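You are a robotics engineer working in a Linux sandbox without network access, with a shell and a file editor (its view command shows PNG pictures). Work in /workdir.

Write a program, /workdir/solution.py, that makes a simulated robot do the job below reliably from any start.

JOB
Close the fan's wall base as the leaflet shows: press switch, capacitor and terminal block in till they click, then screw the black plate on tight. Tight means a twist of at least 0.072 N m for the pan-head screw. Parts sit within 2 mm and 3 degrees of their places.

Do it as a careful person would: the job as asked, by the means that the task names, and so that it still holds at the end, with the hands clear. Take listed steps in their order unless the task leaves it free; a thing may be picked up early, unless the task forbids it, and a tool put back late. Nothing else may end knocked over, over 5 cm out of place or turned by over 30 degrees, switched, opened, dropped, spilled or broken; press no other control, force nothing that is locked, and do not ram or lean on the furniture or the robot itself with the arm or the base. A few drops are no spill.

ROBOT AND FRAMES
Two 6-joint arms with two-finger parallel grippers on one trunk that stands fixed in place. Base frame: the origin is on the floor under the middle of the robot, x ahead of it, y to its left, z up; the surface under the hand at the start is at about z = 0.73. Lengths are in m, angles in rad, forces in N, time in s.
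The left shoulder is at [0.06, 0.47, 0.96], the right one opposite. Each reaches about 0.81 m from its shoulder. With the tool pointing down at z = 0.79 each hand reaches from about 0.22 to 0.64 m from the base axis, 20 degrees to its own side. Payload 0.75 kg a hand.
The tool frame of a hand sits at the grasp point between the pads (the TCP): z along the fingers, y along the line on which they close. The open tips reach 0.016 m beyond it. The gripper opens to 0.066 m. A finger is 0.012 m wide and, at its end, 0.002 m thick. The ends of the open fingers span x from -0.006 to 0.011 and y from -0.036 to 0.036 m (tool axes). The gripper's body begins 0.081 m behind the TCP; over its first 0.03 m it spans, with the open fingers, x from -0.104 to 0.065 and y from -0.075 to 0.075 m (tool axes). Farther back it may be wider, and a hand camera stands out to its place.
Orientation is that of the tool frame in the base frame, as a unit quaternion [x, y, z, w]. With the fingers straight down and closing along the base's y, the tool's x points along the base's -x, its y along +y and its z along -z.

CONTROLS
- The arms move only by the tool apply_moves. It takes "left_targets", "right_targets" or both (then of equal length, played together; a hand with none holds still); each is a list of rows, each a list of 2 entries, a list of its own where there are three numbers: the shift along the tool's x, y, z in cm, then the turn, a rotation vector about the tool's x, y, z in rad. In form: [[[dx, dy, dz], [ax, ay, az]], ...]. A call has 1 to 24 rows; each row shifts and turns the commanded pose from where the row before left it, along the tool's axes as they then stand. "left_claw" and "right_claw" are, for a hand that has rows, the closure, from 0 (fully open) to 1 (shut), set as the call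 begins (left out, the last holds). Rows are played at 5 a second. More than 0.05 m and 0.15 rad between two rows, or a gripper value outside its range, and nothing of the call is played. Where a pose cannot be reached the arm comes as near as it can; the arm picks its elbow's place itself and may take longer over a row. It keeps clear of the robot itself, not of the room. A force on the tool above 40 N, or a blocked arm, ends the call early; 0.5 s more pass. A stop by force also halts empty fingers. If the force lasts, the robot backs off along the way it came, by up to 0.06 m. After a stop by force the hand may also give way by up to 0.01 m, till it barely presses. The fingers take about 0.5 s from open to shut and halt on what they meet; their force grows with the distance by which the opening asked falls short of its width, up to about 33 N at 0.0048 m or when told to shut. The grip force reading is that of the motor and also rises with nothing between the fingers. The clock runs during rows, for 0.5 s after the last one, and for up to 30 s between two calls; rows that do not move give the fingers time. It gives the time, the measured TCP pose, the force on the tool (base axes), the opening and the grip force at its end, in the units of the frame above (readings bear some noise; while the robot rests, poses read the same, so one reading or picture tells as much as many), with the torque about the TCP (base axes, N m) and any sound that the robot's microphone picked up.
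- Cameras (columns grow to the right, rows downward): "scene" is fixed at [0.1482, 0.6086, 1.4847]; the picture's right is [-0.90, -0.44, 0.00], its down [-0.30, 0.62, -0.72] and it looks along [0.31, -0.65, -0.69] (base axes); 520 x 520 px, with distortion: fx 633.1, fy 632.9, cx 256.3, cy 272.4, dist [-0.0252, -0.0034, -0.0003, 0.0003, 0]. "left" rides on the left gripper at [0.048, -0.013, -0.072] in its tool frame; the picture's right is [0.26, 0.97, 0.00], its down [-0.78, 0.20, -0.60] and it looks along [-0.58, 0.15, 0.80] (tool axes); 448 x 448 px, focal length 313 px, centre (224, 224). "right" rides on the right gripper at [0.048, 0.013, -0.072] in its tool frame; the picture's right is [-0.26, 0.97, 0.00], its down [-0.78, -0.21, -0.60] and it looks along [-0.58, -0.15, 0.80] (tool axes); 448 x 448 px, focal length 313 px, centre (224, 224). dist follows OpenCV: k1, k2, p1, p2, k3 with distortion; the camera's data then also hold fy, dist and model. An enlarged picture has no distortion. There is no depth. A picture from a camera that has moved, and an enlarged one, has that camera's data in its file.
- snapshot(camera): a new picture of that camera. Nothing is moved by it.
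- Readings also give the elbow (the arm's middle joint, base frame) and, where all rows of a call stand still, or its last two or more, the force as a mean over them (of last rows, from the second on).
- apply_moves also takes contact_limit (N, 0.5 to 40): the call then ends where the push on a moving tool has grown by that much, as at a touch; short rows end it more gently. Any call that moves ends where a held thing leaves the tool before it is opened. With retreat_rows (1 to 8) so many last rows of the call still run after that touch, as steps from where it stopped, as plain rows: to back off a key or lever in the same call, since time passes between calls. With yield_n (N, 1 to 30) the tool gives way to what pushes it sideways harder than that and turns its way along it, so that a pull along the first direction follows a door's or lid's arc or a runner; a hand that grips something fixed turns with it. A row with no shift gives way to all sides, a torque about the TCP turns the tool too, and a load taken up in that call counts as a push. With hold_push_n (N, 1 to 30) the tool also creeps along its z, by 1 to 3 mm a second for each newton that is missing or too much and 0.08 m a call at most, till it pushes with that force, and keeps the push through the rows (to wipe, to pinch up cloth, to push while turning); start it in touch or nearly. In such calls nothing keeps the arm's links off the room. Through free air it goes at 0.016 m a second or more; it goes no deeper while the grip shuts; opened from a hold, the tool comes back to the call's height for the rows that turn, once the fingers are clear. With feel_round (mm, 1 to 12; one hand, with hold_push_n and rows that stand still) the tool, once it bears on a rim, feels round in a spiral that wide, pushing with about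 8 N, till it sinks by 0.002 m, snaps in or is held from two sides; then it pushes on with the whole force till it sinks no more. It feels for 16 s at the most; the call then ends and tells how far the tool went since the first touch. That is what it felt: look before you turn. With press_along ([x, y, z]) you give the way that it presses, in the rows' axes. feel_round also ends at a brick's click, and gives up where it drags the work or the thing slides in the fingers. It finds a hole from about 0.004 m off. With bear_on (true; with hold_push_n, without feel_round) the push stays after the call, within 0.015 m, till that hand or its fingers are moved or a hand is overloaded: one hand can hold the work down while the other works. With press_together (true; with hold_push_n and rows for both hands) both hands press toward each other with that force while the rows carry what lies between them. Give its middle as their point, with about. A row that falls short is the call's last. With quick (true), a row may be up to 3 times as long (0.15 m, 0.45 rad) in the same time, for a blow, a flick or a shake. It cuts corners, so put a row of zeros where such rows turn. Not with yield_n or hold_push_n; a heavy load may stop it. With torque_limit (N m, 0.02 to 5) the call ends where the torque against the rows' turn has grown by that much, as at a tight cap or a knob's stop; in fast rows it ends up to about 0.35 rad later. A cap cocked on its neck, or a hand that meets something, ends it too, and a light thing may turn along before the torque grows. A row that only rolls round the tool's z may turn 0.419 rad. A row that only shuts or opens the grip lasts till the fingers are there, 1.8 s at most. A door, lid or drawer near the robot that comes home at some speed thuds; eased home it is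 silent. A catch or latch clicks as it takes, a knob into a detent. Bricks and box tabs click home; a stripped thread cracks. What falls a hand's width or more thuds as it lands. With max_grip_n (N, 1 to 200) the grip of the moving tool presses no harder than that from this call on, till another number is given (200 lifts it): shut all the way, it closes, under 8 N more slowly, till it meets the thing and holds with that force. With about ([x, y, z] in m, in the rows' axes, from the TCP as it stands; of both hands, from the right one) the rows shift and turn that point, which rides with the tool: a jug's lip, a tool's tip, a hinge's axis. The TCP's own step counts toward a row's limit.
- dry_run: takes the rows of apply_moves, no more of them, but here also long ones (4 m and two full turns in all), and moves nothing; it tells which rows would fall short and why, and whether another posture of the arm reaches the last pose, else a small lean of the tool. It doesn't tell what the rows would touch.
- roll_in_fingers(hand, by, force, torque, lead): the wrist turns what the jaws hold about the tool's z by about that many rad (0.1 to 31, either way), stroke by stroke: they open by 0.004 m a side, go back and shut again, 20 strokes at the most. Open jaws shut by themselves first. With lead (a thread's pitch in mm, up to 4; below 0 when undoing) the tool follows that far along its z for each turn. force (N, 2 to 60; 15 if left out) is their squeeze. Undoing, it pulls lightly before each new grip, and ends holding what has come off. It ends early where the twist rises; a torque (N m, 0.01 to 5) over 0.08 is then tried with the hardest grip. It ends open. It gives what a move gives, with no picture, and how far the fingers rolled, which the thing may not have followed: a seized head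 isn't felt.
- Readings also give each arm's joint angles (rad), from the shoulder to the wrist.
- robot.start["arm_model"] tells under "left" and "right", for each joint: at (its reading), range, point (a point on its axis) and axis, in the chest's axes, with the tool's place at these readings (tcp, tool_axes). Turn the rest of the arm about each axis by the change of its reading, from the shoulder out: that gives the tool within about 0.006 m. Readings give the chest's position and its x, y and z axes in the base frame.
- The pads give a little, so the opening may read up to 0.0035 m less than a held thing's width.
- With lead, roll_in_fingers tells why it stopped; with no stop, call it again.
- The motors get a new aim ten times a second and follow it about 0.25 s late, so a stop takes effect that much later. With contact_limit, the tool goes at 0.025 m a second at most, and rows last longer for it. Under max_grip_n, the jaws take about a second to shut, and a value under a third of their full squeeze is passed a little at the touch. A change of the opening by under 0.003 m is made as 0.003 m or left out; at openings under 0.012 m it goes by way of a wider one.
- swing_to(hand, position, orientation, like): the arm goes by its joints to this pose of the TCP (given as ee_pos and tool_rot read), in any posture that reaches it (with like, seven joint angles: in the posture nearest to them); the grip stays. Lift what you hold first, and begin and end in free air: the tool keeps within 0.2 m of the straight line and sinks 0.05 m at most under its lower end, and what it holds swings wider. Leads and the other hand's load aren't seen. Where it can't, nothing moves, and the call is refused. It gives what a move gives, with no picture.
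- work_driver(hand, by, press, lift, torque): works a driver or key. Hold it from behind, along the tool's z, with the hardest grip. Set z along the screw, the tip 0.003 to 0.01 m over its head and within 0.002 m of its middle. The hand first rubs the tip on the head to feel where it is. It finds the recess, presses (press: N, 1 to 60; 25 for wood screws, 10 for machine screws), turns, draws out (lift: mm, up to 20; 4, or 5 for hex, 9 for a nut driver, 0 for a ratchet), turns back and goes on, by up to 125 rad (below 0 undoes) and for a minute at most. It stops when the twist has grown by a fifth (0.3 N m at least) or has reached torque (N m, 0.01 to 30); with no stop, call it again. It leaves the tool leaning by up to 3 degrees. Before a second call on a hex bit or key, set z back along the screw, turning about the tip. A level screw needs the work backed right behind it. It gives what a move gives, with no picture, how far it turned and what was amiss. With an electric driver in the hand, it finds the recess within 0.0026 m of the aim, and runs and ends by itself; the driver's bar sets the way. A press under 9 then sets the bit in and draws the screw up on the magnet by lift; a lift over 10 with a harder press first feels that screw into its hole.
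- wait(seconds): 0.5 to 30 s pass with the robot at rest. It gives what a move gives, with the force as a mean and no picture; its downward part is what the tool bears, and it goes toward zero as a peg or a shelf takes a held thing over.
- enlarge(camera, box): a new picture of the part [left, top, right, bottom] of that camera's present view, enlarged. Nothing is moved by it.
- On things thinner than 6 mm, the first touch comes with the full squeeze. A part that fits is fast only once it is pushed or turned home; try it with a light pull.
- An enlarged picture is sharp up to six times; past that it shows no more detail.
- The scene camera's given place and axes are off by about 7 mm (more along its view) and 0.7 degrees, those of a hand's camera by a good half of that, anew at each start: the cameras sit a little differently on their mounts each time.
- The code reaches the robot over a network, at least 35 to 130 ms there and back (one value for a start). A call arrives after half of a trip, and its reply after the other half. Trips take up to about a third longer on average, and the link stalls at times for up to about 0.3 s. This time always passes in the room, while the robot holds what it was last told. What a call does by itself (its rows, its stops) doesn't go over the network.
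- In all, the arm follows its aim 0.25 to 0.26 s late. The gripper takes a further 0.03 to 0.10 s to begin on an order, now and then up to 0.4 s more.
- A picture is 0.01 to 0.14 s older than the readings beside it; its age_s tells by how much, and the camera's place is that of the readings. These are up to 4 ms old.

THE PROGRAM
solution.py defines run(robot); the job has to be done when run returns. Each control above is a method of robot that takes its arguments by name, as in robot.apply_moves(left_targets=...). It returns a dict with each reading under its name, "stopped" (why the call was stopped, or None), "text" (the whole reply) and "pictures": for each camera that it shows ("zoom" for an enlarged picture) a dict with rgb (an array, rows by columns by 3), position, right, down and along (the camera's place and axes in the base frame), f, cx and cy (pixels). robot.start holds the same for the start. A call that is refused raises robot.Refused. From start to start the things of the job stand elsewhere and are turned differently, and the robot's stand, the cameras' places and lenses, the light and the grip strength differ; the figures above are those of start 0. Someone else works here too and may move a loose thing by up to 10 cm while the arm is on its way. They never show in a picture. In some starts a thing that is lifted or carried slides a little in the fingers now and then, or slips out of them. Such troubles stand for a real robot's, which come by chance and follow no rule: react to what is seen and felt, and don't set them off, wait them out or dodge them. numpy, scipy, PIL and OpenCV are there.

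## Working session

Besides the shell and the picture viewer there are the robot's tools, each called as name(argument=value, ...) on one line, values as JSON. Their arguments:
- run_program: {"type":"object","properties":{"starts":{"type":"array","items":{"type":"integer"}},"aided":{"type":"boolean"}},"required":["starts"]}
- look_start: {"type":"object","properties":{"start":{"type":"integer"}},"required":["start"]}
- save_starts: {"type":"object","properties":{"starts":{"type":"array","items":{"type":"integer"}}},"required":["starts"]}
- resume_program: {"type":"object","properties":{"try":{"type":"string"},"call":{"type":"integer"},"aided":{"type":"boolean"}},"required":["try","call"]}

Start 0 reads:
time: 0.0
left_ee_pos: [0.3063, 0.1781, 1.0917]
left_tool_rot: [0.001, 1.0, 0.007, -0.006]
left_contact_force: [0.3, 0.5, -0.2]
left_ft_torque: [0.07, 0.02, -0.01]
left_finger_gap: 0.0661
left_gripper_force: 0.1
left_joint angles: [0.869, 0.098, 0.0, 1.344, 0.0, 1.719, 0.866]
left_elbow: [0.1169, 0.4021, 1.2529]
right_ee_pos: [0.3289, -0.126, 0.9909]
right_tool_rot: [-0.003, 1.0, -0.008, -0.008]
right_contact_force: [-0.2, -0.1, -0.1]
right_ft_torque: [-0.04, 0.04, 0.0]
right_finger_gap: 0.0661
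right_gripper_force: 0.1
right_joint angles: [0.908, 0.293, 0.0, 1.408, 0.002, 1.463, 0.901]
right_elbow: [0.1491, -0.357, 1.2301]
chest position: [-0.0001, -0.0, 0.9599]
chest axes: [[1.0, 0.0, 0.0], [0.0, 1.0, 0.0], [0.0, 0.0, 1.0]]
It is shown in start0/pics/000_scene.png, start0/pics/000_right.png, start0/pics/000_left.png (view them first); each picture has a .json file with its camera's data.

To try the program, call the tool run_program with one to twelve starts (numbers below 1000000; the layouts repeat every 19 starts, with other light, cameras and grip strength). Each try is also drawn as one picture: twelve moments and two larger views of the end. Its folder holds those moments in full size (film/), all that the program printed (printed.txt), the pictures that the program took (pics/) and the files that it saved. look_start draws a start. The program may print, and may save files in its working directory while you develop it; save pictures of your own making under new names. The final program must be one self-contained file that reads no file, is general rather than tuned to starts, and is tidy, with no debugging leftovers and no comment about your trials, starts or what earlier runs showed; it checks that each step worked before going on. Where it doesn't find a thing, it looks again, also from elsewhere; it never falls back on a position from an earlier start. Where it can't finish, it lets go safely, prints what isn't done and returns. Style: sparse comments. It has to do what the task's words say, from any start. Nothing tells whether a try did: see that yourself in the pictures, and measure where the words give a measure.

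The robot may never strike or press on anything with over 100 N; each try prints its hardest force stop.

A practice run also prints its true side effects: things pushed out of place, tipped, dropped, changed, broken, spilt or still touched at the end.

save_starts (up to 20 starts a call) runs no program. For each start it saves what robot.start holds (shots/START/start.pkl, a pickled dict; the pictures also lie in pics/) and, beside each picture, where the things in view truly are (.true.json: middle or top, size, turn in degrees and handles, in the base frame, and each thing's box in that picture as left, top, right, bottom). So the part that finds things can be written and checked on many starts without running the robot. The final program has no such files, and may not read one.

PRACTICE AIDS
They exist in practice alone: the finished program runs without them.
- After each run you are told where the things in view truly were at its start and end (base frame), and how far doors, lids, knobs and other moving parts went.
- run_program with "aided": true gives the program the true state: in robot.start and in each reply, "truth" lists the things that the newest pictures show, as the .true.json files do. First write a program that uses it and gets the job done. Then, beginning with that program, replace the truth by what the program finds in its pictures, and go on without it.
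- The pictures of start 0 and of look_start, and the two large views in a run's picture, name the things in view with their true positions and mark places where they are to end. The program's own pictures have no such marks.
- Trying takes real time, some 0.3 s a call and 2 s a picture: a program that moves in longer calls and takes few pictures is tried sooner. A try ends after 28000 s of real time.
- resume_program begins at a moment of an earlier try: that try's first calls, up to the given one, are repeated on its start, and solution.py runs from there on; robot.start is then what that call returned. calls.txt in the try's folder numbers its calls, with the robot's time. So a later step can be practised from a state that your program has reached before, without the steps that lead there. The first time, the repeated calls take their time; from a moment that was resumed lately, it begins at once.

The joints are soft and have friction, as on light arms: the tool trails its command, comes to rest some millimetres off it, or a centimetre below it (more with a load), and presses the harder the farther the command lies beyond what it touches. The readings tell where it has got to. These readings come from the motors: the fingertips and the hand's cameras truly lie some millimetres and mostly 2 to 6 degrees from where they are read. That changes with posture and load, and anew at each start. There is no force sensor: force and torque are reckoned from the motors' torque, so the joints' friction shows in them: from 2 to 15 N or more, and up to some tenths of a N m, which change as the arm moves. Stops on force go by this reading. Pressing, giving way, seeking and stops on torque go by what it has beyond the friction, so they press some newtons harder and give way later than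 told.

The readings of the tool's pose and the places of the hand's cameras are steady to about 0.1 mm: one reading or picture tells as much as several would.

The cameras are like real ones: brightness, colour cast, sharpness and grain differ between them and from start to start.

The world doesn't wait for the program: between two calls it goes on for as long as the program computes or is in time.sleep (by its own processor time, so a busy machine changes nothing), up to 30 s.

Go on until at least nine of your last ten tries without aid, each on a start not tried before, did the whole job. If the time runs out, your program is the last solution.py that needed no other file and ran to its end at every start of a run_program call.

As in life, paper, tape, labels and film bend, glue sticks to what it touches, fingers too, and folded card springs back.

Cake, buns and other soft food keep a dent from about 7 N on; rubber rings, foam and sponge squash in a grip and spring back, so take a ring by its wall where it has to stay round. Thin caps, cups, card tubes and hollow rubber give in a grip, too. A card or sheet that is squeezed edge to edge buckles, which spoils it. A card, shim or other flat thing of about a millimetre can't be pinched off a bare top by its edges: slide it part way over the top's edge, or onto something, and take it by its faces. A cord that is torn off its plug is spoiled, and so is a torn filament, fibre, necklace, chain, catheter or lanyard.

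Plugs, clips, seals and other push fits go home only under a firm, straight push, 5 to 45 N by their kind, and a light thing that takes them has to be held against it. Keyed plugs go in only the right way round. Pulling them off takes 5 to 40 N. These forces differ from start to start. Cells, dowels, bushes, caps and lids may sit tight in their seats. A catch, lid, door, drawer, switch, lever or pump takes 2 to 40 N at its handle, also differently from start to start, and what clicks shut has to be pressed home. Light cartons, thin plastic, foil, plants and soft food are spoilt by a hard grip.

```bash
cd /workdir; ls -laR . | head -50; cat start0/pics/*.json; nproc; free -g
```

```text
.:
total 16
drwxr-xr-x  4 agent agent 4096 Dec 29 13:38 .
drwxr-xr-x 22 root  root  4096 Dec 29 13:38 ..
drwxr-xr-x  2 agent agent 4096 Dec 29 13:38 pics
drwxr-xr-x  3 agent agent 4096 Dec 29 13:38 start0

./pics:
total 8
drwxr-xr-x 2 agent agent 4096 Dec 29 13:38 .
drwxr-xr-x 4 agent agent 4096 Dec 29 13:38 ..

./start0:
total 12
drwxr-xr-x 3 agent agent 4096 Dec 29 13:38 .
drwxr-xr-x 4 agent agent 4096 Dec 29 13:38 ..
drwxr-xr-x 2 agent agent 4096 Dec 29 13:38 pics

./start0/pics:
total 964
drwxr-xr-x 2 agent agent   4096 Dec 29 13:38 .
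drwxr-xr-x 3 agent agent   4096 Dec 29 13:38 ..
-rw-r--r-- 1 agent agent    195 Jan  1  1970 000_left.json
-rw-r--r-- 1 agent agent 322412 Jan  1  1970 000_left.png
-rw-r--r-- 1 agent agent    196 Jan  1  1970 000_right.json
-rw-r--r-- 1 agent agent 257355 Jan  1  1970 000_right.png
-rw-r--r-- 1 agent agent    278 Jan  1  1970 000_scene.json
-rw-r--r-- 1 agent agent 382598 Jan  1  1970 000_scene.png
{"position": [0.259, 0.1637, 1.1652], "right": [-0.2542, 0.967, 0.0167], "down": [0.7833, 0.1957, 0.5899], "along": [0.5672, 0.163, -0.8073], "f": 312.8, "cx": 224.0, "cy": 224.0, "age_s": 0.033}{"position": [0.2821, -0.1134, 1.0639], "right": [0.25, 0.968, -0.0203], "down": [0.7861, -0.1907, 0.588], "along": [0.5653, -0.163, -0.8087], "f": 312.8, "cx": 224.0, "cy": 224.0, "age_s": 0.048}{"position": [0.1482, 0.6086, 1.4847], "right": [-0.8992, -0.4376, 0.0], "down": [-0.304, 0.6246, -0.7193], "along": [0.3147, -0.6468, -0.6947], "f": 633.1, "cx": 256.3, "cy": 272.4, "fy": 632.9, "dist": [-0.0252, -0.0034, -0.0003, 0.0003, 0], "model": "radial", "age_s": 0.097}2
               total        used        free      shared  buff/cache   available
Mem:               3           0           3           0           0           3
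Swap:              0           0           0
```

View /workdir/start0/pics/000_scene.png

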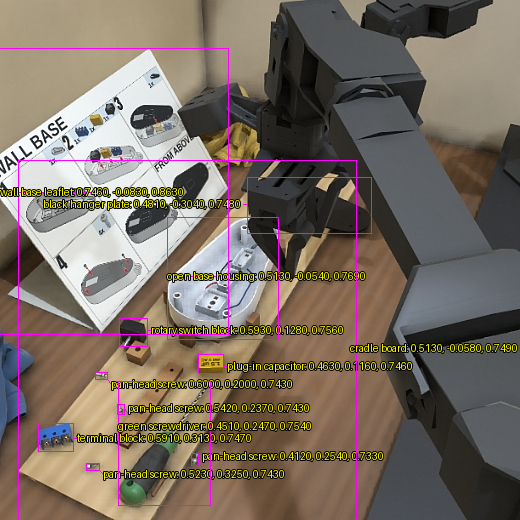

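View /workdir/start0/pics/000_right.png

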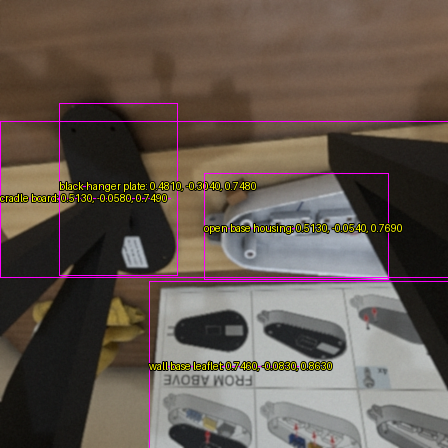

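View /workdir/start0/pics/000_left.png

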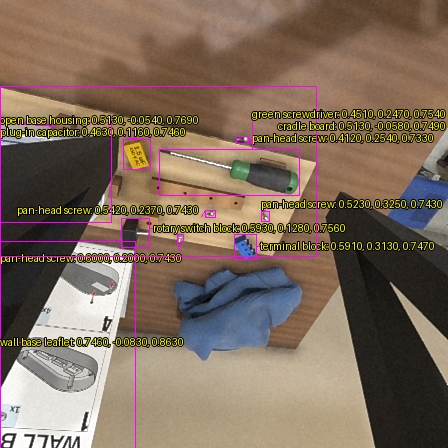

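save_starts(starts=[0,1,2,3,4,5,6,7,8,9,10,11,12,13,14,15,16,17,18])

```text
shots/0: start.pkl, pics/000_scene.true.json, pics/000_right.true.json, pics/000_left.true.json
shots/1: start.pkl, pics/000_scene.true.json, pics/000_right.true.json, pics/000_left.true.json
shots/2: start.pkl, pics/000_scene.true.json, pics/000_right.true.json, pics/000_left.true.json
shots/3: start.pkl, pics/000_scene.true.json, pics/000_right.true.json, pics/000_left.true.json
shots/4: start.pkl, pics/000_scene.true.json, pics/000_right.true.json, pics/000_left.true.json
shots/5: start.pkl, pics/000_scene.true.json, pics/000_right.true.json, pics/000_left.true.json
shots/6: start.pkl, pics/000_scene.true.json, pics/000_right.true.json, pics/000_left.true.json
shots/7: start.pkl, pics/000_scene.true.json, pics/000_right.true.json, pics/000_left.true.json
shots/8: start.pkl, pics/000_scene.true.json, pics/000_right.true.json, pics/000_left.true.json
shots/9: start.pkl, pics/000_scene.true.json, pics/000_right.true.json, pics/000_left.true.json
shots/10: start.pkl, pics/000_scene.true.json, pics/000_right.true.json, pics/000_left.true.json
shots/11: start.pkl, pics/000_scene.true.json, pics/000_right.true.json, pics/000_left.true.json
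shots/12: start.pkl, pics/000_scene.true.json, pics/000_right.true.json, pics/000_left.true.json
shots/13: start.pkl, pics/000_scene.true.json, pics/000_right.true.json, pics/000_left.true.json
shots/14: start.pkl, pics/000_scene.true.json, pics/000_right.true.json, pics/000_left.true.json
shots/15: start.pkl, pics/000_scene.true.json, pics/000_right.true.json, pics/000_left.true.json
shots/16: start.pkl, pics/000_scene.true.json, pics/000_right.true.json, pics/000_left.true.json
shots/17: start.pkl, pics/000_scene.true.json, pics/000_right.true.json, pics/000_left.true.json
shots/18: start.pkl, pics/000_scene.true.json, pics/000_right.true.json, pics/000_left.true.json
```

```bash
cd /workdir; ls shots/0 shots/0/pics; cat shots/0/pics/000_scene.true.json; echo; python3 -c "
import pickle
d=pickle.load(open('shots/0/start.pkl','rb'))
for k,v in d.items():
    if k=='pictures':
        for c,p in v.items():
            print(c,{a:(b.shape if hasattr(b,'shape') and b.ndim>1 else b) for a,b in p.items()})
    else: print(k,v)
"; python3 -V; pip list 2>/dev/null
```

```text
shots/0:
pics
start.pkl

shots/0/pics:
000_left.json
000_left.png
000_left.true.json
000_right.json
000_right.png
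000_right.true.json
000_scene.json
000_scene.png
000_scene.true.json
{"time_s": 0.0, "things": [{"name": "black hanger plate", "centre": [0.481, -0.304, 0.748], "size": [0.25, 0.129, 0.018], "yaw": 176.0, "tilt": 0, "foot_top_z": [0.739, 0.757], "box": [247, 177, 371, 233]}, {"name": "rotary switch block", "centre": [0.593, 0.128, 0.756], "size": [0.034, 0.034, 0.041], "yaw": -18.0, "tilt": 90, "foot_top_z": [0.739, 0.773], "box": [119, 318, 147, 346]}, {"name": "plug-in capacitor", "centre": [0.463, 0.116, 0.746], "size": [0.036, 0.014, 0.024], "yaw": -152.0, "tilt": 90, "foot_top_z": [0.739, 0.753], "box": [198, 354, 223, 373]}, {"name": "terminal block", "centre": [0.591, 0.313, 0.747], "size": [0.04, 0.016, 0.022], "yaw": -136.0, "tilt": 90, "foot_top_z": [0.739, 0.755], "box": [38, 423, 73, 451]}, {"name": "pan-head screw", "centre": [0.542, 0.237, 0.743], "size": [0.009, 0.009, 0.016], "yaw": -41.0, "tilt": 77, "foot_top_z": [0.736, 0.749], "box": [117, 404, 124, 414]}, {"name": "pan-head screw", "centre": [0.523, 0.325, 0.743], "size": [0.009, 0.009, 0.016], "yaw": -135.0, "tilt": 77, "foot_top_z": [0.736, 0.749], "box": [86, 463, 99, 470]}, {"name": "pan-head screw", "centre": [0.412, 0.254, 0.733], "size": [0.009, 0.009, 0.016], "yaw": -167.0, "tilt": 78, "foot_top_z": [0.726, 0.741], "box": [191, 453, 198, 465]}, {"name": "pan-head screw", "centre": [0.6, 0.2, 0.743], "size": [0.009, 0.009, 0.016], "yaw": 2.0, "tilt": 77, "foot_top_z": [0.736, 0.749], "box": [95, 372, 107, 379]}, {"name": "open base housing", "centre": [0.513, -0.054, 0.769], "size": [0.278, 0.136, 0.045], "yaw": -90.0, "tilt": 0, "foot_top_z": [0.747, 0.792], "box": [167, 217, 278, 339]}, {"name": "cradle board", "centre": [0.513, -0.058, 0.749], "size": [0.86, 0.19, 0.039], "yaw": -90.0, "tilt":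 0, "foot_top_z": [0.73, 0.769], "box": [18, 160, 356, 536]}, {"name": "green screwdriver", "centre": [0.451, 0.247, 0.754], "size": [0.204, 0.034, 0.031], "yaw": -90.0, "tilt": 0, "foot_top_z": [0.739, 0.77], "handles": [[0.451, 0.303, 0.754]], "box": [118, 381, 210, 505]}, {"name": "wall base leaflet", "centre": [0.746, -0.083, 0.863], "size": [0.42, 0.193, 0.265], "yaw": -91.0, "tilt": 0, "foot_top_z": [0.73, 0.995], "box": [-19, 48, 228, 334]}]}
stopped None
text time: 0.0
left_ee_pos: [0.3063, 0.1781, 1.0917]
left_tool_rot: [0.001, 1.0, 0.007, -0.006]
left_contact_force: [0.3, 0.5, -0.2]
left_ft_torque: [0.07, 0.02, -0.01]
left_finger_gap: 0.0661
left_gripper_force: 0.1
left_joint angles: [0.869, 0.098, 0.0, 1.344, 0.0, 1.719, 0.866]
left_elbow: [0.1169, 0.4021, 1.2529]
right_ee_pos: [0.3289, -0.126, 0.9909]
right_tool_rot: [-0.003, 1.0, -0.008, -0.008]
right_contact_force: [-0.2, -0.1, -0.1]
right_ft_torque: [-0.04, 0.04, 0.0]
right_finger_gap: 0.0661
right_gripper_force: 0.1
right_joint angles: [0.908, 0.293, 0.0, 1.408, 0.002, 1.463, 0.901]
right_elbow: [0.1491, -0.357, 1.2301]
chest position: [-0.0001, -0.0, 0.9599]
chest axes: [[1.0, 0.0, 0.0], [0.0, 1.0, 0.0], [0.0, 0.0, 1.0]]
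time 0.0
left_ee_pos [0.3063, 0.1781, 1.0917]
left_tool_rot [0.001, 1.0, 0.007, -0.006]
left_contact_force [0.3, 0.5, -0.2]
left_ft_torque [0.07, 0.02, -0.01]
left_finger_gap 0.0661
left_gripper_force 0.1
left_joint angles [0.869, 0.098, 0.0, 1.344, 0.0, 1.719, 0.866]
left_elbow [0.1169, 0.4021, 1.2529]
right_ee_pos [0.3289, -0.126, 0.9909]
right_tool_rot [-0.003, 1.0, -0.008, -0.008]
right_contact_force [-0.2, -0.1, -0.1]
right_ft_torque [-0.04, 0.04, 0.0]
right_finger_gap 0.0661
right_gripper_force 0.1
right_joint angles [0.908, 0.293, 0.0, 1.408, 0.002, 1.463, 0.901]
right_elbow [0.1491, -0.357, 1.2301]
chest position [-0.0001, -0.0, 0.9599]
chest axes [[1.0, 0.0, 0.0], [0.0, 1.0, 0.0], [0.0, 0.0, 1.0]]
scene {'position': array([0.1482, 0.6086, 1.4847]), 'right': array([-0.8992, -0.4376,  0.    ]), 'down': array([-0.304 ,  0.6246, -0.7193]), 'along': array([ 0.3147, -0.6468, -0.6947]), 'f': 633.1, 'cx': 256.3, 'cy': 272.4, 'fy': 632.9, 'dist': array([-0.0252, -0.0034, -0.0003,  0.0003,  0.    ]), 'model': 'radial', 'age_s': 0.097, 'rgb': (520, 520, 3)}
right {'position': array([ 0.2821, -0.1134,  1.0639]), 'right': array([ 0.25  ,  0.968 , -0.0203]), 'down': array([ 0.7861, -0.1907,  0.588 ]), 'along': array([ 0.5653, -0.163 , -0.8087]), 'f': 312.8, 'cx': 224.0, 'cy': 224.0, 'age_s': 0.048, 'rgb': (448, 448, 3)}
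left {'position': array([0.259 , 0.1637, 1.1652]), 'right': array([-0.2542,  0.967 ,  0.0167]), 'down': array([0.7833, 0.1957, 0.5899]), 'along': array([ 0.5672,  0.163 , -0.8073]), 'f': 312.8, 'cx': 224.0, 'cy': 224.0, 'age_s': 0.033, 'rgb': (448, 448, 3)}
arm_model {'left': {'at': [0.8697, 0.09704, 0.0, 1.34425, 0.00035, 1.71932, 0.86621], 'range': [[-3.05433, 3.05433], [-1.81514, 1.22173], [0.0, 0.0], [0.03491, 3.10669], [-3.05433, 3.05433], [-1.8326, 2.19911], [-3.05433, 3.05433]], 'point': [[0.06, 0.47, -0.048], [0.06, 0.47, 0.0], [0.06, 0.47, 0.0], [0.117, 0.4025, 0.2928], [0.2449, 0.2509, 0.3186], [0.3089, 0.1752, 0.3315], [0.3076, 0.1767, 0.2268]], 'axis': [[0.0, 0.0, -1.0], [0.7641, 0.6451, 0.0], [0.0, 0.0, 0.0], [0.7641, 0.6451, 0.0], [-0.6397, 0.7577, -0.1291], [0.7642, 0.645, -0.0004], [0.0126, -0.0143, 0.9998]], 'slides': [False, False, False, False, False, False, False], 'tcp': [0.3064, 0.178, 0.1318], 'tool_axes': [[-0.9999, 0.0026, 0.0119], [0.0028, 0.9999, 0.0143], [-0.0119, 0.0143, -0.9998]]}, 'right': {'at': [0.90687, 0.29374, 0.0, 1.40848, 0.00244, 1.46224, 0.90059], 'range': [[-3.05433, 3.05433], [-1.81514, 1.22173], [0.0, 0.0], [0.03491, 3.10669], [-3.05433, 3.05433], [-1.8326, 2.19911], [-3.05433, 3.05433]], 'point': [[0.06, -0.47, -0.0481], [0.06, -0.47, 0.0], [0.06, -0.47, 0.0], [0.1486, -0.3567, 0.2699], [0.2708, -0.2006, 0.2437], [0.3319, -0.1225, 0.2306], [0.3303, -0.1242, 0.1259]], 'axis': [[0.0, 0.0, 1.0], [-0.7875, 0.6163, 0.0], [0.0, 0.0, 0.0], [-0.7875, 0.6163, 0.0], [0.611, 0.7808, -0.131], [-0.7873, 0.6165, 0.0025], [-0.0159, -0.0164, -0.9997]], 'slides': [False, False, False, False, False, False, False], 'tcp': [0.3288, -0.1258, 0.0309], 'tool_axes': [[-0.9999, -0.0049, 0.0152], [-0.0052, 0.9999, -0.0163], [-0.0151, -0.0164, -0.9998]]}}
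Python 3.13.15
```

```bash
cd /workdir; python3 -c "
import numpy, scipy, cv2, PIL
print(numpy.__version__, scipy.__version__, cv2.__version__, PIL.__version__)
"; python3 -c "import matplotlib" ; python3 -c "import torch"; python3 -c "import sklearn"; which gcc g++ cc
mkdir -p tmp; cat > tmp/mont.py <<'E'
import pickle, numpy as np, cv2, json
for cam in ['scene','left','right']:
    ims=[]
    for s in range(19):
        d=pickle.load(open(f'shots/{s}/start.pkl','rb'))
        im=d['pictures'][cam]['rgb'].copy()
        im=cv2.resize(im,(520,520))
        cv2.putText(im,str(s),(5,25),0,0.9,(255,0,0),2)
        ims.append(im)
    ims.append(ims[0]*0)
    for k in range(0,20,6):
        sub=ims[k:k+6]
        while len(sub)<6: sub.append(ims[0]*0)
        M=np.vstack([np.hstack(sub[:3]),np.hstack(sub[3:])])
        cv2.imwrite(f'tmp/m_{cam}_{k//6}.png',M[...,::-1])
for s in range(19):
    seen={}
    print('---',s)
    for cam in ['scene','left','right']:
        for t in json.load(open(f'shots/{s}/pics/000_{cam}.true.json'))['things']:
            seen[(t['name'],tuple(t['centre']))]=t
    for k in sorted(seen):
        t=seen[k]; print('  ',t['name'],t['centre'],t['size'],t['yaw'],t['tilt'],t['foot_top_z'])
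E
python3 tmp/mont.py
```

```text
2.3.5 1.16.1 4.12.0 12.3.0
--- 0
   black hanger plate [0.481, -0.304, 0.748] [0.25, 0.129, 0.018] 176.0 0 [0.739, 0.757]
   cradle board [0.513, -0.058, 0.749] [0.86, 0.19, 0.039] -90.0 0 [0.73, 0.769]
   green screwdriver [0.451, 0.247, 0.754] [0.204, 0.034, 0.031] -90.0 0 [0.739, 0.77]
   open base housing [0.513, -0.054, 0.769] [0.278, 0.136, 0.045] -90.0 0 [0.747, 0.792]
   pan-head screw [0.412, 0.254, 0.733] [0.009, 0.009, 0.016] -167.0 78 [0.726, 0.741]
   pan-head screw [0.523, 0.325, 0.743] [0.009, 0.009, 0.016] -135.0 77 [0.736, 0.749]
   pan-head screw [0.542, 0.237, 0.743] [0.009, 0.009, 0.016] -41.0 77 [0.736, 0.749]
   pan-head screw [0.6, 0.2, 0.743] [0.009, 0.009, 0.016] 2.0 77 [0.736, 0.749]
   plug-in capacitor [0.463, 0.116, 0.746] [0.036, 0.014, 0.024] -152.0 90 [0.739, 0.753]
   rotary switch block [0.593, 0.128, 0.756] [0.034, 0.034, 0.041] -18.0 90 [0.739, 0.773]
   terminal block [0.591, 0.313, 0.747] [0.04, 0.016, 0.022] -136.0 90 [0.739, 0.755]
   wall base leaflet [0.746, -0.083, 0.863] [0.42, 0.193, 0.265] -91.0 0 [0.73, 0.995]
--- 1
   black hanger plate [0.4, -0.345, 0.748] [0.25, 0.129, 0.018] 130.0 0 [0.739, 0.757]Traceback (most recent call last):
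  File "<string>", line 1, in <module>
    import matplotlib
ModuleNotFoundError: No module named 'matplotlib'
Traceback (most recent call last):
  File "<string>", line 1, in <module>
    import torch
ModuleNotFoundError: No module named 'torch'
Traceback (most recent call last):
  File "<string>", line 1, in <module>
    import sklearn
ModuleNotFoundError: No module named 'sklearn'
which: no gcc in (/usr/local/sbin:/usr/local/bin:/usr/sbin:/usr/bin:/sbin:/bin)
which: no g++ in (/usr/local/sbin:/usr/local/bin:/usr/sbin:/usr/bin:/sbin:/bin)
which: no cc in (/usr/local/sbin:/usr/local/bin:/usr/sbin:/usr/bin:/sbin:/bin)
Traceback (most recent call last):
  File "/workdir/tmp/mont.py", line 23, in <module>
    t=seen[k]; print('  ',t['name'],t['centre'],t['size'],t['yaw'],t['tilt'],t['foot_top_z'])
                                                ~^^^^^^^^
KeyError: 'size'
```

```bash
cd /workdir; cat > tmp/lst.py <<'E'
import json,pickle
for s in range(19):
    seen={}
    d=pickle.load(open(f'shots/{s}/start.pkl','rb'))
    print('---',s,d['left_ee_pos'],d['right_ee_pos'],d['pictures']['scene']['position'],d['pictures']['scene']['along'],d['pictures']['scene']['f'],d['pictures']['left']['f'],d['chest position'])
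    for cam in ['scene','left','right']:
        for t in json.load(open(f'shots/{s}/pics/000_{cam}.true.json'))['things']:
            k=(t['name'],tuple(t.get('centre',t.get('top',()))))
            if k not in seen or 'size' in t: seen[k]=t
    for k in sorted(seen):
        t=seen[k]
        if 'size' in t: print('  ',t['name'][:14],t['centre'],t['yaw'],t['tilt'],t['foot_top_z'])
        else: print('  ',t)
E
python3 tmp/lst.py
```

```text
--- 0 [0.3063, 0.1781, 1.0917] [0.3289, -0.126, 0.9909] [0.1482 0.6086 1.4847] [ 0.3147 -0.6468 -0.6947] 633.1 312.8 [-0.0001, -0.0, 0.9599]
   black hanger p [0.481, -0.304, 0.748] 176.0 0 [0.739, 0.757]
   cradle board [0.513, -0.058, 0.749] -90.0 0 [0.73, 0.769]
   green screwdri [0.451, 0.247, 0.754] -90.0 0 [0.739, 0.77]
   open base hous [0.513, -0.054, 0.769] -90.0 0 [0.747, 0.792]
   pan-head screw [0.412, 0.254, 0.733] -167.0 78 [0.726, 0.741]
   pan-head screw [0.523, 0.325, 0.743] -135.0 77 [0.736, 0.749]
   pan-head screw [0.542, 0.237, 0.743] -41.0 77 [0.736, 0.749]
   pan-head screw [0.6, 0.2, 0.743] 2.0 77 [0.736, 0.749]
   plug-in capaci [0.463, 0.116, 0.746] -152.0 90 [0.739, 0.753]
   rotary switch  [0.593, 0.128, 0.756] -18.0 90 [0.739, 0.773]
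   terminal block [0.591, 0.313, 0.747] -136.0 90 [0.739, 0.755]
   wall base leaf [0.746, -0.083, 0.863] -91.0 0 [0.73, 0.995]
--- 1 [0.3397, 0.2438, 0.9996] [0.2832, -0.0555, 1.0507] [0.2013 0.7703 1.2099] [ 0.236  -0.8668 -0.4393] 649.9 312.8 [0.0001, 0.0, 0.9598]
   black hanger p [0.4, -0.345, 0.748] 130.0 0 [0.739, 0.757]
   {'name': 'blue shorts', 'centre': [0.702, 0.333, 0.763], 'corners': [[0.584, 0.395, 0.74], [0.667, 0.212, 0.731], [0.823, 0.359, 0.731], [0.717, 0.467, 0.737]], 'top_z': 0.853, 'own_corners': [[0.754, 0.324, 0.731], [0.749, 0.441, 0.731], [0.641, 0.456, 0.733], [0.614, 0.306, 0.733]], 'lies_open': 0.18, 'neck': [0.685, 0.411, 0.731], 'box': [-19, 360, 16, 477]}
   cradle board [0.463, -0.058, 0.749] -90.0 0 [0.73, 0.769]
   green screwdri [0.401, 0.247, 0.754] -90.0 0 [0.739, 0.77]
   open base hous [0.463, -0.054, 0.769] -90.0 0 [0.747, 0.792]
   pan-head screw [0.485, 0.145, 0.742] 144.0 78 [0.735, 0.75]
   pan-head screw [0.494, 0.258, 0.742] 90.0 78 [0.735, 0.75]
   pan-head screw [0.561, 0.185, 0.733] 155.0 78 [0.726, 0.741]
   pan-head screw [0.564, 0.213, 0.738] 8.0 119 [0.73, 0.745]
   plug-in capaci [0.477, 0.317, 0.746] 98.0 90 [0.739, 0.753]
   rotary switch  [0.531, 0.114, 0.756] 178.0 90 [0.739, 0.773]
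   terminal block [0.358, 0.087, 0.744] -63.0 107 [0.73, 0.758]
--- 2 [0.3381, 0.1025, 1.0437] [0.4456, -0.3032, 0.9929] [0.1926 0.5277 1.3758] [ 0.2508 -0.7575 -0.6027] 612.4 312.8 [-0.0001, -0.0, 0.9601]
   black hanger p [0.424, -0.445, 0.748] -4.0 4 [0.73, 0.767]
   cradle board [0.513, -0.208, 0.749] -90.0 0 [0.73, 0.769]
   green screwdri [0.451, 0.097, 0.754] -90.0 0 [0.739, 0.77]
   open base hous [0.513, -0.204, 0.769] -90.0 0 [0.747, 0.792]
   pan-head screw [0.41, 0.102, 0.737] 179.0 43 [0.728, 0.746]
   pan-head screw [0.502, 0.162, 0.742] -54.0 78 [0.735, 0.75]
   pan-head screw [0.537, 0.051, 0.742] 66.0 78 [0.735, 0.75]
   pan-head screw [0.562, 0.036, 0.742] -102.0 78 [0.735, 0.75]
   plug-in capaci [0.571, 0.077, 0.751] -90.0 0 [0.739, 0.763]
   rotary switch  [0.61, 0.014, 0.756] 20.0 90 [0.739, 0.773]
   terminal block [0.544, 0.158, 0.747] -69.0 90 [0.739, 0.755]
   wall base leaf [0.753, -0.262, 0.863] -97.0 0 [0.73, 0.995]
--- 3 [0.3173, 0.1561, 1.068] [0.3636, -0.2051, 1.0341] [0.0678 0.6798 1.2782] [ 0.408  -0.7395 -0.5354] 703.2 312.8 [-0.0001, -0.0002, 0.96]
   black hanger p [0.406, -0.423, 0.748] -153.0 0 [0.739, 0.757]
   cradle board [0.463, -0.108, 0.749] -90.0 0 [0.73, 0.769]
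   green screwdri [0.401, 0.197, 0.754] -90.0 0 [0.739, 0.77]
   open base hous [0.463, -0.104, 0.769] -90.0 0 [0.747, 0.792]
   pan-head screw [0.352, 0.038, 0.733] -18.0 78 [0.726, 0.741]
   pan-head screw [0.374, 0.062, 0.742] -156.0 78 [0.735, 0.75]
   pan-head screw [0.486, 0.217, 0.742] -67.0 78 [0.735, 0.75]
   pan-head screw [0.563, 0.146, 0.733] 26.0 78 [0.726, 0.741]
   plug-in capaci [0.475, 0.285, 0.746] 158.0 90 [0.739, 0.753]
   rotary switch  [0.562, 0.085, 0.756] 0.0 107 [0.729, 0.783]
   terminal block [0.531, 0.195, 0.747] -61.0 90 [0.739, 0.755]
   wall base leaf [0.72, -0.123, 0.863] -91.0 0 [0.73, 0.995]
--- 4 [0.3355, 0.1103, 1.0298] [0.3509, -0.227, 1.0342] [0.091  0.6637 1.2067] [ 0.4505 -0.772  -0.4485] 693.9 312.8 [0.0001, 0.0, 0.96]
   black hanger p [0.453, -0.48, 0.748] -105.0 0 [0.739, 0.757]
   cradle board [0.463, -0.158, 0.749] -90.0 0 [0.73, 0.769]
   green screwdri [0.401, 0.147, 0.754] -90.0 0 [0.739, 0.77]
   open base hous [0.463, -0.154, 0.769] -90.0 0 [0.747, 0.792]
   pan-head screw [0.356, -0.01, 0.733] -27.0 78 [0.726, 0.741]
   pan-head screw [0.407, 0.019, 0.742] -69.0 78 [0.735, 0.75]
   pan-head screw [0.521, 0.244, 0.742] -113.0 78 [0.735, 0.75]
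   pan-head screw [0.552, 0.24, 0.742] 70.0 78 [0.735, 0.75]
   plug-in capaci [0.549, 0.179, 0.746] -123.0 90 [0.739, 0.753]
   rotary switch  [0.535, 0.052, 0.761] -117.0 4 [0.739, 0.783]
   terminal block [0.469, 0.218, 0.747] -166.0 90 [0.739, 0.755]
   wall base leaf [0.688, -0.142, 0.863] -87.0 0 [0.73, 0.995]
--- 5 [0.3799, 0.1739, 0.9845] [0.4047, -0.2224, 0.9998] [ 0.1995 -0.2258  1.8075] [ 0.2873  0.1272 -0.9493] 531.1 312.8 [-0.0002, 0.0001, 0.96]
   black hanger p [0.456, -0.407, 0.748] -162.0 0 [0.739, 0.757]
   {'name': 'blue shorts', 'centre': [0.752, 0.283, 0.763], 'corners': [[0.634, 0.345, 0.74], [0.717, 0.162, 0.731], [0.873, 0.308, 0.731], [0.767, 0.417, 0.737]], 'top_z': 0.853, 'own_corners': [[0.804, 0.274, 0.731], [0.799, 0.391, 0.731], [0.691, 0.405, 0.733], [0.664, 0.256, 0.733]], 'lies_open': 0.18, 'neck': [0.736, 0.361, 0.731], 'box': [94, 83, 200, 170]}
   cradle board [0.513, -0.108, 0.749] -90.0 0 [0.73, 0.769]
   green screwdri [0.451, 0.197, 0.754] -90.0 0 [0.739, 0.77]
   open base hous [0.513, -0.104, 0.769] -90.0 0 [0.747, 0.792]
   pan-head screw [0.413, 0.116, 0.734] 39.0 77 [0.727, 0.74]
   pan-head screw [0.626, 0.278, 0.733] -21.0 78 [0.726, 0.741]
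   plug-in capaci [0.554, 0.201, 0.746] 31.0 90 [0.739, 0.753]
   rotary switch  [0.552, 0.124, 0.756] 70.0 90 [0.739, 0.773]
   terminal block [0.608, 0.234, 0.747] 77.0 90 [0.739, 0.755]
   wall base leaf [0.776, -0.147, 0.863] -88.0 0 [0.73, 0.995]
--- 6 [0.2733, 0.0947, 1.0603] [0.3242, -0.1399, 0.9916] [-0.1836  0.7916  1.6529] [ 0.4404 -0.6206 -0.6488] 703.2 312.8 [0.0, 0.0001, 0.96]
   black hanger p [0.463, -0.353, 0.748] -90.0 0 [0.739, 0.757]
   cradle board [0.463, -0.058, 0.749] -90.0 0 [0.73, 0.769]
   green screwdri [0.401, 0.247, 0.754] -90.0 0 [0.739, 0.77]
   open base hous [0.463, -0.054, 0.769] -90.0 0 [0.747, 0.792]
   pan-head screw [0.357, 0.115, 0.733] 162.0 78 [0.726, 0.741]
   pan-head screw [0.534, 0.106, 0.742] 3.0 78 [0.735, 0.75]
   pan-head screw [0.564, 0.112, 0.733] 73.0 78 [0.726, 0.741]
   pan-head screw [0.577, 0.249, 0.733] -160.0 78 [0.726, 0.741]
   plug-in capaci [0.407, 0.112, 0.746] -23.0 90 [0.739, 0.753]
   rotary switch  [0.469, 0.179, 0.759] -127.0 21 [0.731, 0.786]
   terminal block [0.474, 0.335, 0.747] 47.0 90 [0.739, 0.755]
   wall base leaf [0.707, -0.024, 0.863] -84.0 0 [0.73, 0.995]
--- 7 [0.3824, 0.289, 0.9974] [0.3385, -0.0974, 1.0228] [0.0248 0.7462 1.1033] [ 0.5427 -0.7945 -0.2724] 703.2 312.8 [0.0001, 0.0001, 0.96]
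   black hanger p [0.422, -0.358, 0.748] -124.0 0 [0.739, 0.757]
   {'name': 'blue shorts', 'centre': [0.702, 0.333, 0.763], 'corners': [[0.584, 0.395, 0.74], [0.667, 0.212, 0.731], [0.823, 0.358, 0.731], [0.717, 0.467, 0.737]], 'top_z': 0.853, 'own_corners': [[0.754, 0.324, 0.731], [0.749, 0.441, 0.731], [0.641, 0.455, 0.733], [0.614, 0.306, 0.733]], 'lies_open': 0.18, 'neck': [0.686, 0.411, 0.731], 'box': [-19, 289, 67, 458]}
   cradle board [0.463, -0.058, 0.749] -90.0 0 [0.73, 0.769]
   green screwdri [0.401, 0.247, 0.754] -90.0 0 [0.739, 0.77]
   open base hous [0.463, -0.054, 0.769] -90.0 0 [0.747, 0.792]
   pan-head screw [0.35, 0.191, 0.733] -4.0 78 [0.726, 0.741]
   pan-head screw [0.468, 0.342, 0.742] -59.0 78 [0.735, 0.75]
   pan-head screw [0.552, 0.281, 0.742] 84.0 78 [0.735, 0.75]
   pan-head screw [0.573, 0.229, 0.733] 79.0 78 [0.726, 0.741]
   plug-in capaci [0.522, 0.193, 0.746] -27.0 90 [0.739, 0.753]
   rotary switch  [0.559, 0.13, 0.756] 12.0 90 [0.739, 0.773]
   terminal block [0.521, 0.307, 0.75] -90.0 0 [0.739, 0.761]
   wall base leaf [0.717, -0.045, 0.863] -86.0 0 [0.73, 0.995]
--- 8 [0.3772, 0.1783, 1.0038] [0.2683, -0.1073, 1.0785] [-0.1058  0.2847  1.6204] [ 0.5192 -0.3452 -0.7818] 457.8 312.8 [0.0002, -0.0, 0.96]
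   black hanger p [0.478, -0.429, 0.748] -83.0 0 [0.739, 0.757]
   {'name': 'blue shorts', 'centre': [0.702, 0.283, 0.763], 'corners': [[0.584, 0.345, 0.74], [0.667, 0.162, 0.731], [0.823, 0.308, 0.731], [0.717, 0.417, 0.737]], 'top_z': 0.853, 'own_corners': [[0.754, 0.274, 0.731], [0.749, 0.391, 0.731], [0.641, 0.405, 0.733], [0.614, 0.256, 0.733]], 'lies_open': 0.18, 'neck': [0.686, 0.361, 0.731], 'box': [19, 247, 128, 330]}
   cradle board [0.463, -0.108, 0.749] -90.0 0 [0.73, 0.769]
   green screwdri [0.401, 0.197, 0.754] -90.0 0 [0.739, 0.77]
   open base hous [0.463, -0.104, 0.769] -90.0 0 [0.747, 0.792]
   pan-head screw [0.362, 0.028, 0.733] -142.0 78 [0.726, 0.741]
   pan-head screw [0.566, 0.283, 0.733] 35.0 78 [0.726, 0.741]
   pan-head screw [0.575, 0.138, 0.734] 53.0 77 [0.727, 0.74]
   pan-head screw [0.582, 0.214, 0.733] -96.0 78 [0.726, 0.741]
   plug-in capaci [0.468, 0.284, 0.746] -130.0 90 [0.739, 0.753]
   rotary switch  [0.582, 0.081, 0.747] 5.0 90 [0.73, 0.764]
   terminal block [0.521, 0.257, 0.75] -90.0 0 [0.739, 0.761]
--- 9 [0.3258, 0.1377, 0.9999] [0.27, -0.1022, 1.0569] [0.1338 0.7133 1.1083] [ 0.3236 -0.8866 -0.3305] 628.3 312.8 [-0.0001, -0.0, 0.9601]
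   black hanger p [0.463, -0.403, 0.748] -90.0 0 [0.739, 0.757]
   cradle board [0.463, -0.108, 0.749] -90.0 0 [0.73, 0.769]
   green screwdri [0.401, 0.197, 0.754] -90.0 0 [0.739, 0.77]
   open base hous [0.463, -0.104, 0.769] -90.0 0 [0.747, 0.792]
   pan-head screw [0.359, 0.232, 0.738] 137.0 180 [0.73, 0.746]
   pan-head screw [0.4, 0.078, 0.742] 150.0 78 [0.735, 0.75]
   pan-head screw [0.447, 0.262, 0.742] 157.0 78 [0.735, 0.75]
   pan-head screw [0.488, 0.174, 0.742] 133.0 78 [0.735, 0.75]
   plug-in capaci [0.563, 0.167, 0.745] 52.0 107 [0.73, 0.759]
   rotary switch  [0.518, 0.114, 0.761] -113.0 4 [0.739, 0.783]
   terminal block [0.52, 0.241, 0.747] -111.0 90 [0.739, 0.755]
--- 10 [0.3939, 0.203, 1.0037] [0.2729, -0.0942, 1.0628] [ 0.0483 -0.1194  1.7311] [ 0.3673  0.1322 -0.9207] 550.4 312.8 [-0.0001, 0.0, 0.9598]
   black hanger p [0.418, -0.285, 0.748] -176.0 0 [0.739, 0.757]
   {'name': 'blue shorts', 'centre': [0.702, 0.333, 0.763], 'corners': [[0.584, 0.395, 0.74], [0.667, 0.212, 0.731], [0.823, 0.358, 0.731], [0.717, 0.467, 0.737]], 'top_z': 0.853, 'own_corners': [[0.754, 0.324, 0.731], [0.749, 0.441, 0.731], [0.641, 0.455, 0.733], [0.614, 0.306, 0.733]], 'lies_open': 0.18, 'neck': [0.686, 0.411, 0.731], 'box': [104, 78, 216, 166]}
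   cradle board [0.463, -0.058, 0.749] -90.0 0 [0.73, 0.769]
   green screwdri [0.401, 0.247, 0.754] -90.0 0 [0.739, 0.77]
   open base hous [0.463, -0.054, 0.769] -90.0 0 [0.747, 0.792]
   pan-head screw [0.357, 0.215, 0.733] 144.0 78 [0.726, 0.741]
   pan-head screw [0.493, 0.248, 0.742] -43.0 78 [0.735, 0.75]
   pan-head screw [0.545, 0.295, 0.742] -147.0 78 [0.735, 0.75]
   pan-head screw [0.546, 0.346, 0.742] -136.0 78 [0.735, 0.75]
   plug-in capaci [0.408, 0.112, 0.746] 179.0 90 [0.739, 0.753]
   rotary switch  [0.489, 0.169, 0.756] 92.0 90 [0.739, 0.773]
   terminal block [0.463, 0.119, 0.747] 94.0 90 [0.739, 0.755]
   wall base leaf [0.704, -0.06, 0.863] -89.0 0 [0.73, 0.995]
--- 11 [0.3566, 0.2186, 1.0479] [0.2794, -0.0709, 1.0698] [0.233  0.6962 1.3781] [ 0.2718 -0.7459 -0.6081] 614.2 312.8 [-0.0002, -0.0002, 0.96]
   black hanger p [0.513, -0.353, 0.748] -90.0 0 [0.739, 0.757]
   cradle board [0.513, -0.058, 0.749] -90.0 0 [0.73, 0.769]
   green screwdri [0.451, 0.247, 0.754] -90.0 0 [0.739, 0.77]
   open base hous [0.513, -0.054, 0.769] -90.0 0 [0.747, 0.792]
   pan-head screw [0.533, 0.292, 0.743] -178.0 77 [0.736, 0.749]
   pan-head screw [0.536, 0.342, 0.743] -19.0 77 [0.736, 0.749]
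   pan-head screw [0.549, 0.194, 0.743] 150.0 77 [0.736, 0.749]
   pan-head screw [0.625, 0.128, 0.733] -113.0 78 [0.726, 0.741]
   plug-in capaci [0.575, 0.253, 0.746] 91.0 90 [0.739, 0.753]
   rotary switch  [0.568, 0.147, 0.761] -90.0 0 [0.741, 0.782]
   terminal block [0.583, 0.346, 0.747] -134.0 90 [0.739, 0.755]
--- 12 [0.3829, 0.1663, 0.9845] [0.3283, -0.1287, 1.033] [0.2701 0.6605 1.4468] [ 0.2681 -0.6989 -0.6631] 574.7 312.8 [0.0, 0.0001, 0.96]
   black hanger p [0.563, -0.353, 0.748] -90.0 0 [0.739, 0.757]
   cradle board [0.563, -0.058, 0.749] -90.0 0 [0.73, 0.769]
   green screwdri [0.501, 0.247, 0.754] -90.0 0 [0.739, 0.77]
   open base hous [0.563, -0.054, 0.769] -90.0 0 [0.747, 0.792]
   pan-head screw [0.478, 0.106, 0.742] -168.0 78 [0.735, 0.75]
   pan-head screw [0.53, 0.123, 0.742] -171.0 78 [0.735, 0.75]
   pan-head screw [0.63, 0.307, 0.742] -28.0 78 [0.735, 0.75]
   pan-head screw [0.661, 0.09, 0.738] 21.0 30 [0.728, 0.747]
   plug-in capaci [0.651, 0.237, 0.746] 73.0 90 [0.739, 0.753]
   rotary switch  [0.599, 0.154, 0.761] 50.0 9 [0.736, 0.785]
   terminal block [0.553, 0.341, 0.747] 9.0 90 [0.739, 0.755]
--- 13 [0.3185, 0.1534, 1.0149] [0.3675, -0.198, 0.9999] [0.0248 0.628  1.2246] [ 0.4459 -0.76   -0.4729] 566.7 312.8 [-0.0, -0.0, 0.96]
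   black hanger p [0.463, -0.403, 0.748] -90.0 0 [0.739, 0.757]
   cradle board [0.463, -0.108, 0.749] -90.0 0 [0.73, 0.769]
   green screwdri [0.401, 0.197, 0.754] -90.0 0 [0.739, 0.77]
   open base hous [0.463, -0.104, 0.769] -90.0 0 [0.747, 0.792]
   pan-head screw [0.352, 0.129, 0.733] 166.0 78 [0.726, 0.741]
   pan-head screw [0.456, 0.069, 0.742] -86.0 78 [0.735, 0.75]
   pan-head screw [0.51, 0.143, 0.742] 51.0 78 [0.735, 0.75]
   pan-head screw [0.522, 0.059, 0.742] -127.0 78 [0.735, 0.75]
   plug-in capaci [0.473, 0.27, 0.746] 1.0 90 [0.739, 0.753]
   rotary switch  [0.571, 0.106, 0.752] 0.0 81 [0.727, 0.777]
   terminal block [0.544, 0.249, 0.747] 100.0 90 [0.739, 0.755]
   wall base leaf [0.699, -0.101, 0.863] -89.0 0 [0.73, 0.995]
--- 14 [0.3306, 0.1245, 1.0467] [0.3622, -0.2081, 1.0547] [0.1842 0.4084 1.5925] [ 0.2595 -0.4953 -0.8291] 558.1 312.8 [-0.0, 0.0001, 0.9601]
   black hanger p [0.463, -0.403, 0.748] -90.0 0 [0.739, 0.757]
   cradle board [0.463, -0.108, 0.749] -90.0 0 [0.73, 0.769]
   green screwdri [0.401, 0.197, 0.754] -90.0 0 [0.739, 0.77]
   open base hous [0.463, -0.104, 0.769] -90.0 0 [0.747, 0.792]
   pan-head screw [0.532, 0.06, 0.742] 18.0 78 [0.735, 0.75]
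   pan-head screw [0.554, 0.044, 0.742] 47.0 78 [0.735, 0.75]
   pan-head screw [0.567, 0.096, 0.733] -85.0 78 [0.726, 0.741]
   pan-head screw [0.569, 0.141, 0.733] 22.0 78 [0.726, 0.741]
   plug-in capaci [0.572, 0.205, 0.741] -81.0 65 [0.73, 0.753]
   rotary switch  [0.522, 0.166, 0.756] 141.0 90 [0.739, 0.773]
   terminal block [0.476, 0.262, 0.747] 175.0 90 [0.739, 0.755]
   wall base leaf [0.705, -0.164, 0.863] -96.0 0 [0.73, 0.995]
--- 15 [0.3683, 0.1973, 0.9902] [0.333, -0.1149, 1.0461] [-0.1213  0.3601  1.4451] [ 0.5843 -0.5292 -0.6152] 509.4 312.8 [-0.0001, -0.0001, 0.9599]
   black hanger p [0.463, -0.453, 0.748] -90.0 0 [0.739, 0.757]
   {'name': 'blue shorts', 'centre': [0.702, 0.233, 0.763], 'corners': [[0.584, 0.295, 0.74], [0.667, 0.112, 0.731], [0.823, 0.258, 0.731], [0.717, 0.367, 0.737]], 'top_z': 0.853, 'own_corners': [[0.754, 0.224, 0.731], [0.749, 0.341, 0.731], [0.641, 0.355, 0.733], [0.614, 0.206, 0.733]], 'lies_open': 0.18, 'neck': [0.686, 0.311, 0.731], 'box': [-18, 274, 81, 393]}
   cradle board [0.463, -0.158, 0.749] -90.0 0 [0.73, 0.769]
   green screwdri [0.401, 0.147, 0.754] -90.0 0 [0.739, 0.77]
   open base hous [0.463, -0.154, 0.769] -90.0 0 [0.747, 0.792]
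   pan-head screw [0.396, 0.014, 0.743] 83.0 77 [0.736, 0.749]
   pan-head screw [0.459, 0.024, 0.743] -52.0 77 [0.736, 0.749]
   pan-head screw [0.509, 0.246, 0.743] -5.0 77 [0.736, 0.749]
   pan-head screw [0.58, 0.195, 0.733] 110.0 78 [0.726, 0.741]
   plug-in capaci [0.554, 0.131, 0.746] 28.0 90 [0.739, 0.753]
   rotary switch  [0.531, 0.088, 0.756] -122.0 90 [0.739, 0.773]
   terminal block [0.483, 0.185, 0.747] -83.0 90 [0.739, 0.755]
   wall base leaf [0.678, -0.123, 0.863] -92.0 0 [0.73, 0.995]
--- 16 [0.3051, 0.1805, 1.0666] [0.2739, -0.0921, 1.0534] [0.2071 0.7675 1.1977] [ 0.3021 -0.8637 -0.4034] 609.5 312.8 [0.0001, -0.0, 0.96]
   black hanger p [0.472, -0.35, 0.748] -69.0 0 [0.739, 0.757]
   cradle board [0.513, -0.058, 0.749] -90.0 0 [0.73, 0.769]
   green screwdri [0.451, 0.247, 0.754] -90.0 0 [0.739, 0.77]
   open base hous [0.513, -0.054, 0.769] -90.0 0 [0.747, 0.792]
   pan-head screw [0.543, 0.249, 0.742] 117.0 78 [0.735, 0.75]
   pan-head screw [0.553, 0.343, 0.742] -15.0 78 [0.735, 0.75]
   pan-head screw [0.576, 0.112, 0.742] 1.0 78 [0.735, 0.75]
   pan-head screw [0.625, 0.23, 0.733] 44.0 78 [0.726, 0.741]
   plug-in capaci [0.614, 0.161, 0.744] -43.0 76 [0.73, 0.758]
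   rotary switch  [0.508, 0.128, 0.756] -135.0 90 [0.739, 0.773]
   terminal block [0.576, 0.29, 0.747] -104.0 90 [0.739, 0.755]
--- 17 [0.3151, 0.1605, 1.052] [0.3445, -0.0706, 0.96] [0.2831 0.5965 1.4955] [ 0.2993 -0.6376 -0.7098] 609.7 312.8 [0.0001, 0.0, 0.96]
   black hanger p [0.484, -0.336, 0.748] -179.0 0 [0.739, 0.757]
   cradle board [0.513, -0.058, 0.749] -90.0 0 [0.73, 0.769]
   green screwdri [0.451, 0.247, 0.754] -90.0 0 [0.739, 0.77]
   open base hous [0.513, -0.054, 0.769] -90.0 0 [0.747, 0.792]
   pan-head screw [0.401, 0.166, 0.733] 87.0 78 [0.726, 0.741]
   pan-head screw [0.543, 0.303, 0.743] 12.0 77 [0.736, 0.749]
   pan-head screw [0.579, 0.267, 0.743] -173.0 77 [0.736, 0.749]
   pan-head screw [0.615, 0.189, 0.733] -25.0 78 [0.726, 0.741]
   plug-in capaci [0.597, 0.236, 0.746] -161.0 90 [0.739, 0.753]
   rotary switch  [0.568, 0.147, 0.761] -90.0 0 [0.741, 0.782]
   terminal block [0.571, 0.307, 0.75] -90.0 0 [0.739, 0.761]
   wall base leaf [0.746, -0.106, 0.863] -95.0 0 [0.73, 0.995]
--- 18 [0.2746, 0.0912, 1.0692] [0.3774, -0.249, 1.0214] [0.0472 0.6274 1.2064] [ 0.4939 -0.7788 -0.3868] 702.1 312.8 [0.0002, 0.0001, 0.9601]
   black hanger p [0.421, -0.428, 0.748] 154.0 0 [0.739, 0.757]
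   cradle board [0.463, -0.158, 0.749] -90.0 0 [0.73, 0.769]
   green screwdri [0.401, 0.147, 0.754] -90.0 0 [0.739, 0.77]
   open base hous [0.463, -0.154, 0.769] -90.0 0 [0.747, 0.792]
   pan-head screw [0.484, 0.221, 0.742] 0.0 78 [0.735, 0.75]
   pan-head screw [0.486, 0.083, 0.742] 2.0 78 [0.735, 0.75]
   pan-head screw [0.551, -0.012, 0.742] 107.0 78 [0.735, 0.75]
   pan-head screw [0.565, 0.036, 0.738] -17.0 180 [0.73, 0.746]
   plug-in capaci [0.495, 0.15, 0.746] -139.0 90 [0.739, 0.753]
   rotary switch  [0.49, 0.021, 0.756] 122.0 90 [0.739, 0.773]
   terminal block [0.572, 0.13, 0.742] 86.0 116 [0.73, 0.754]
   wall base leaf [0.689, -0.147, 0.863] -90.0 0 [0.73, 0.995]
```

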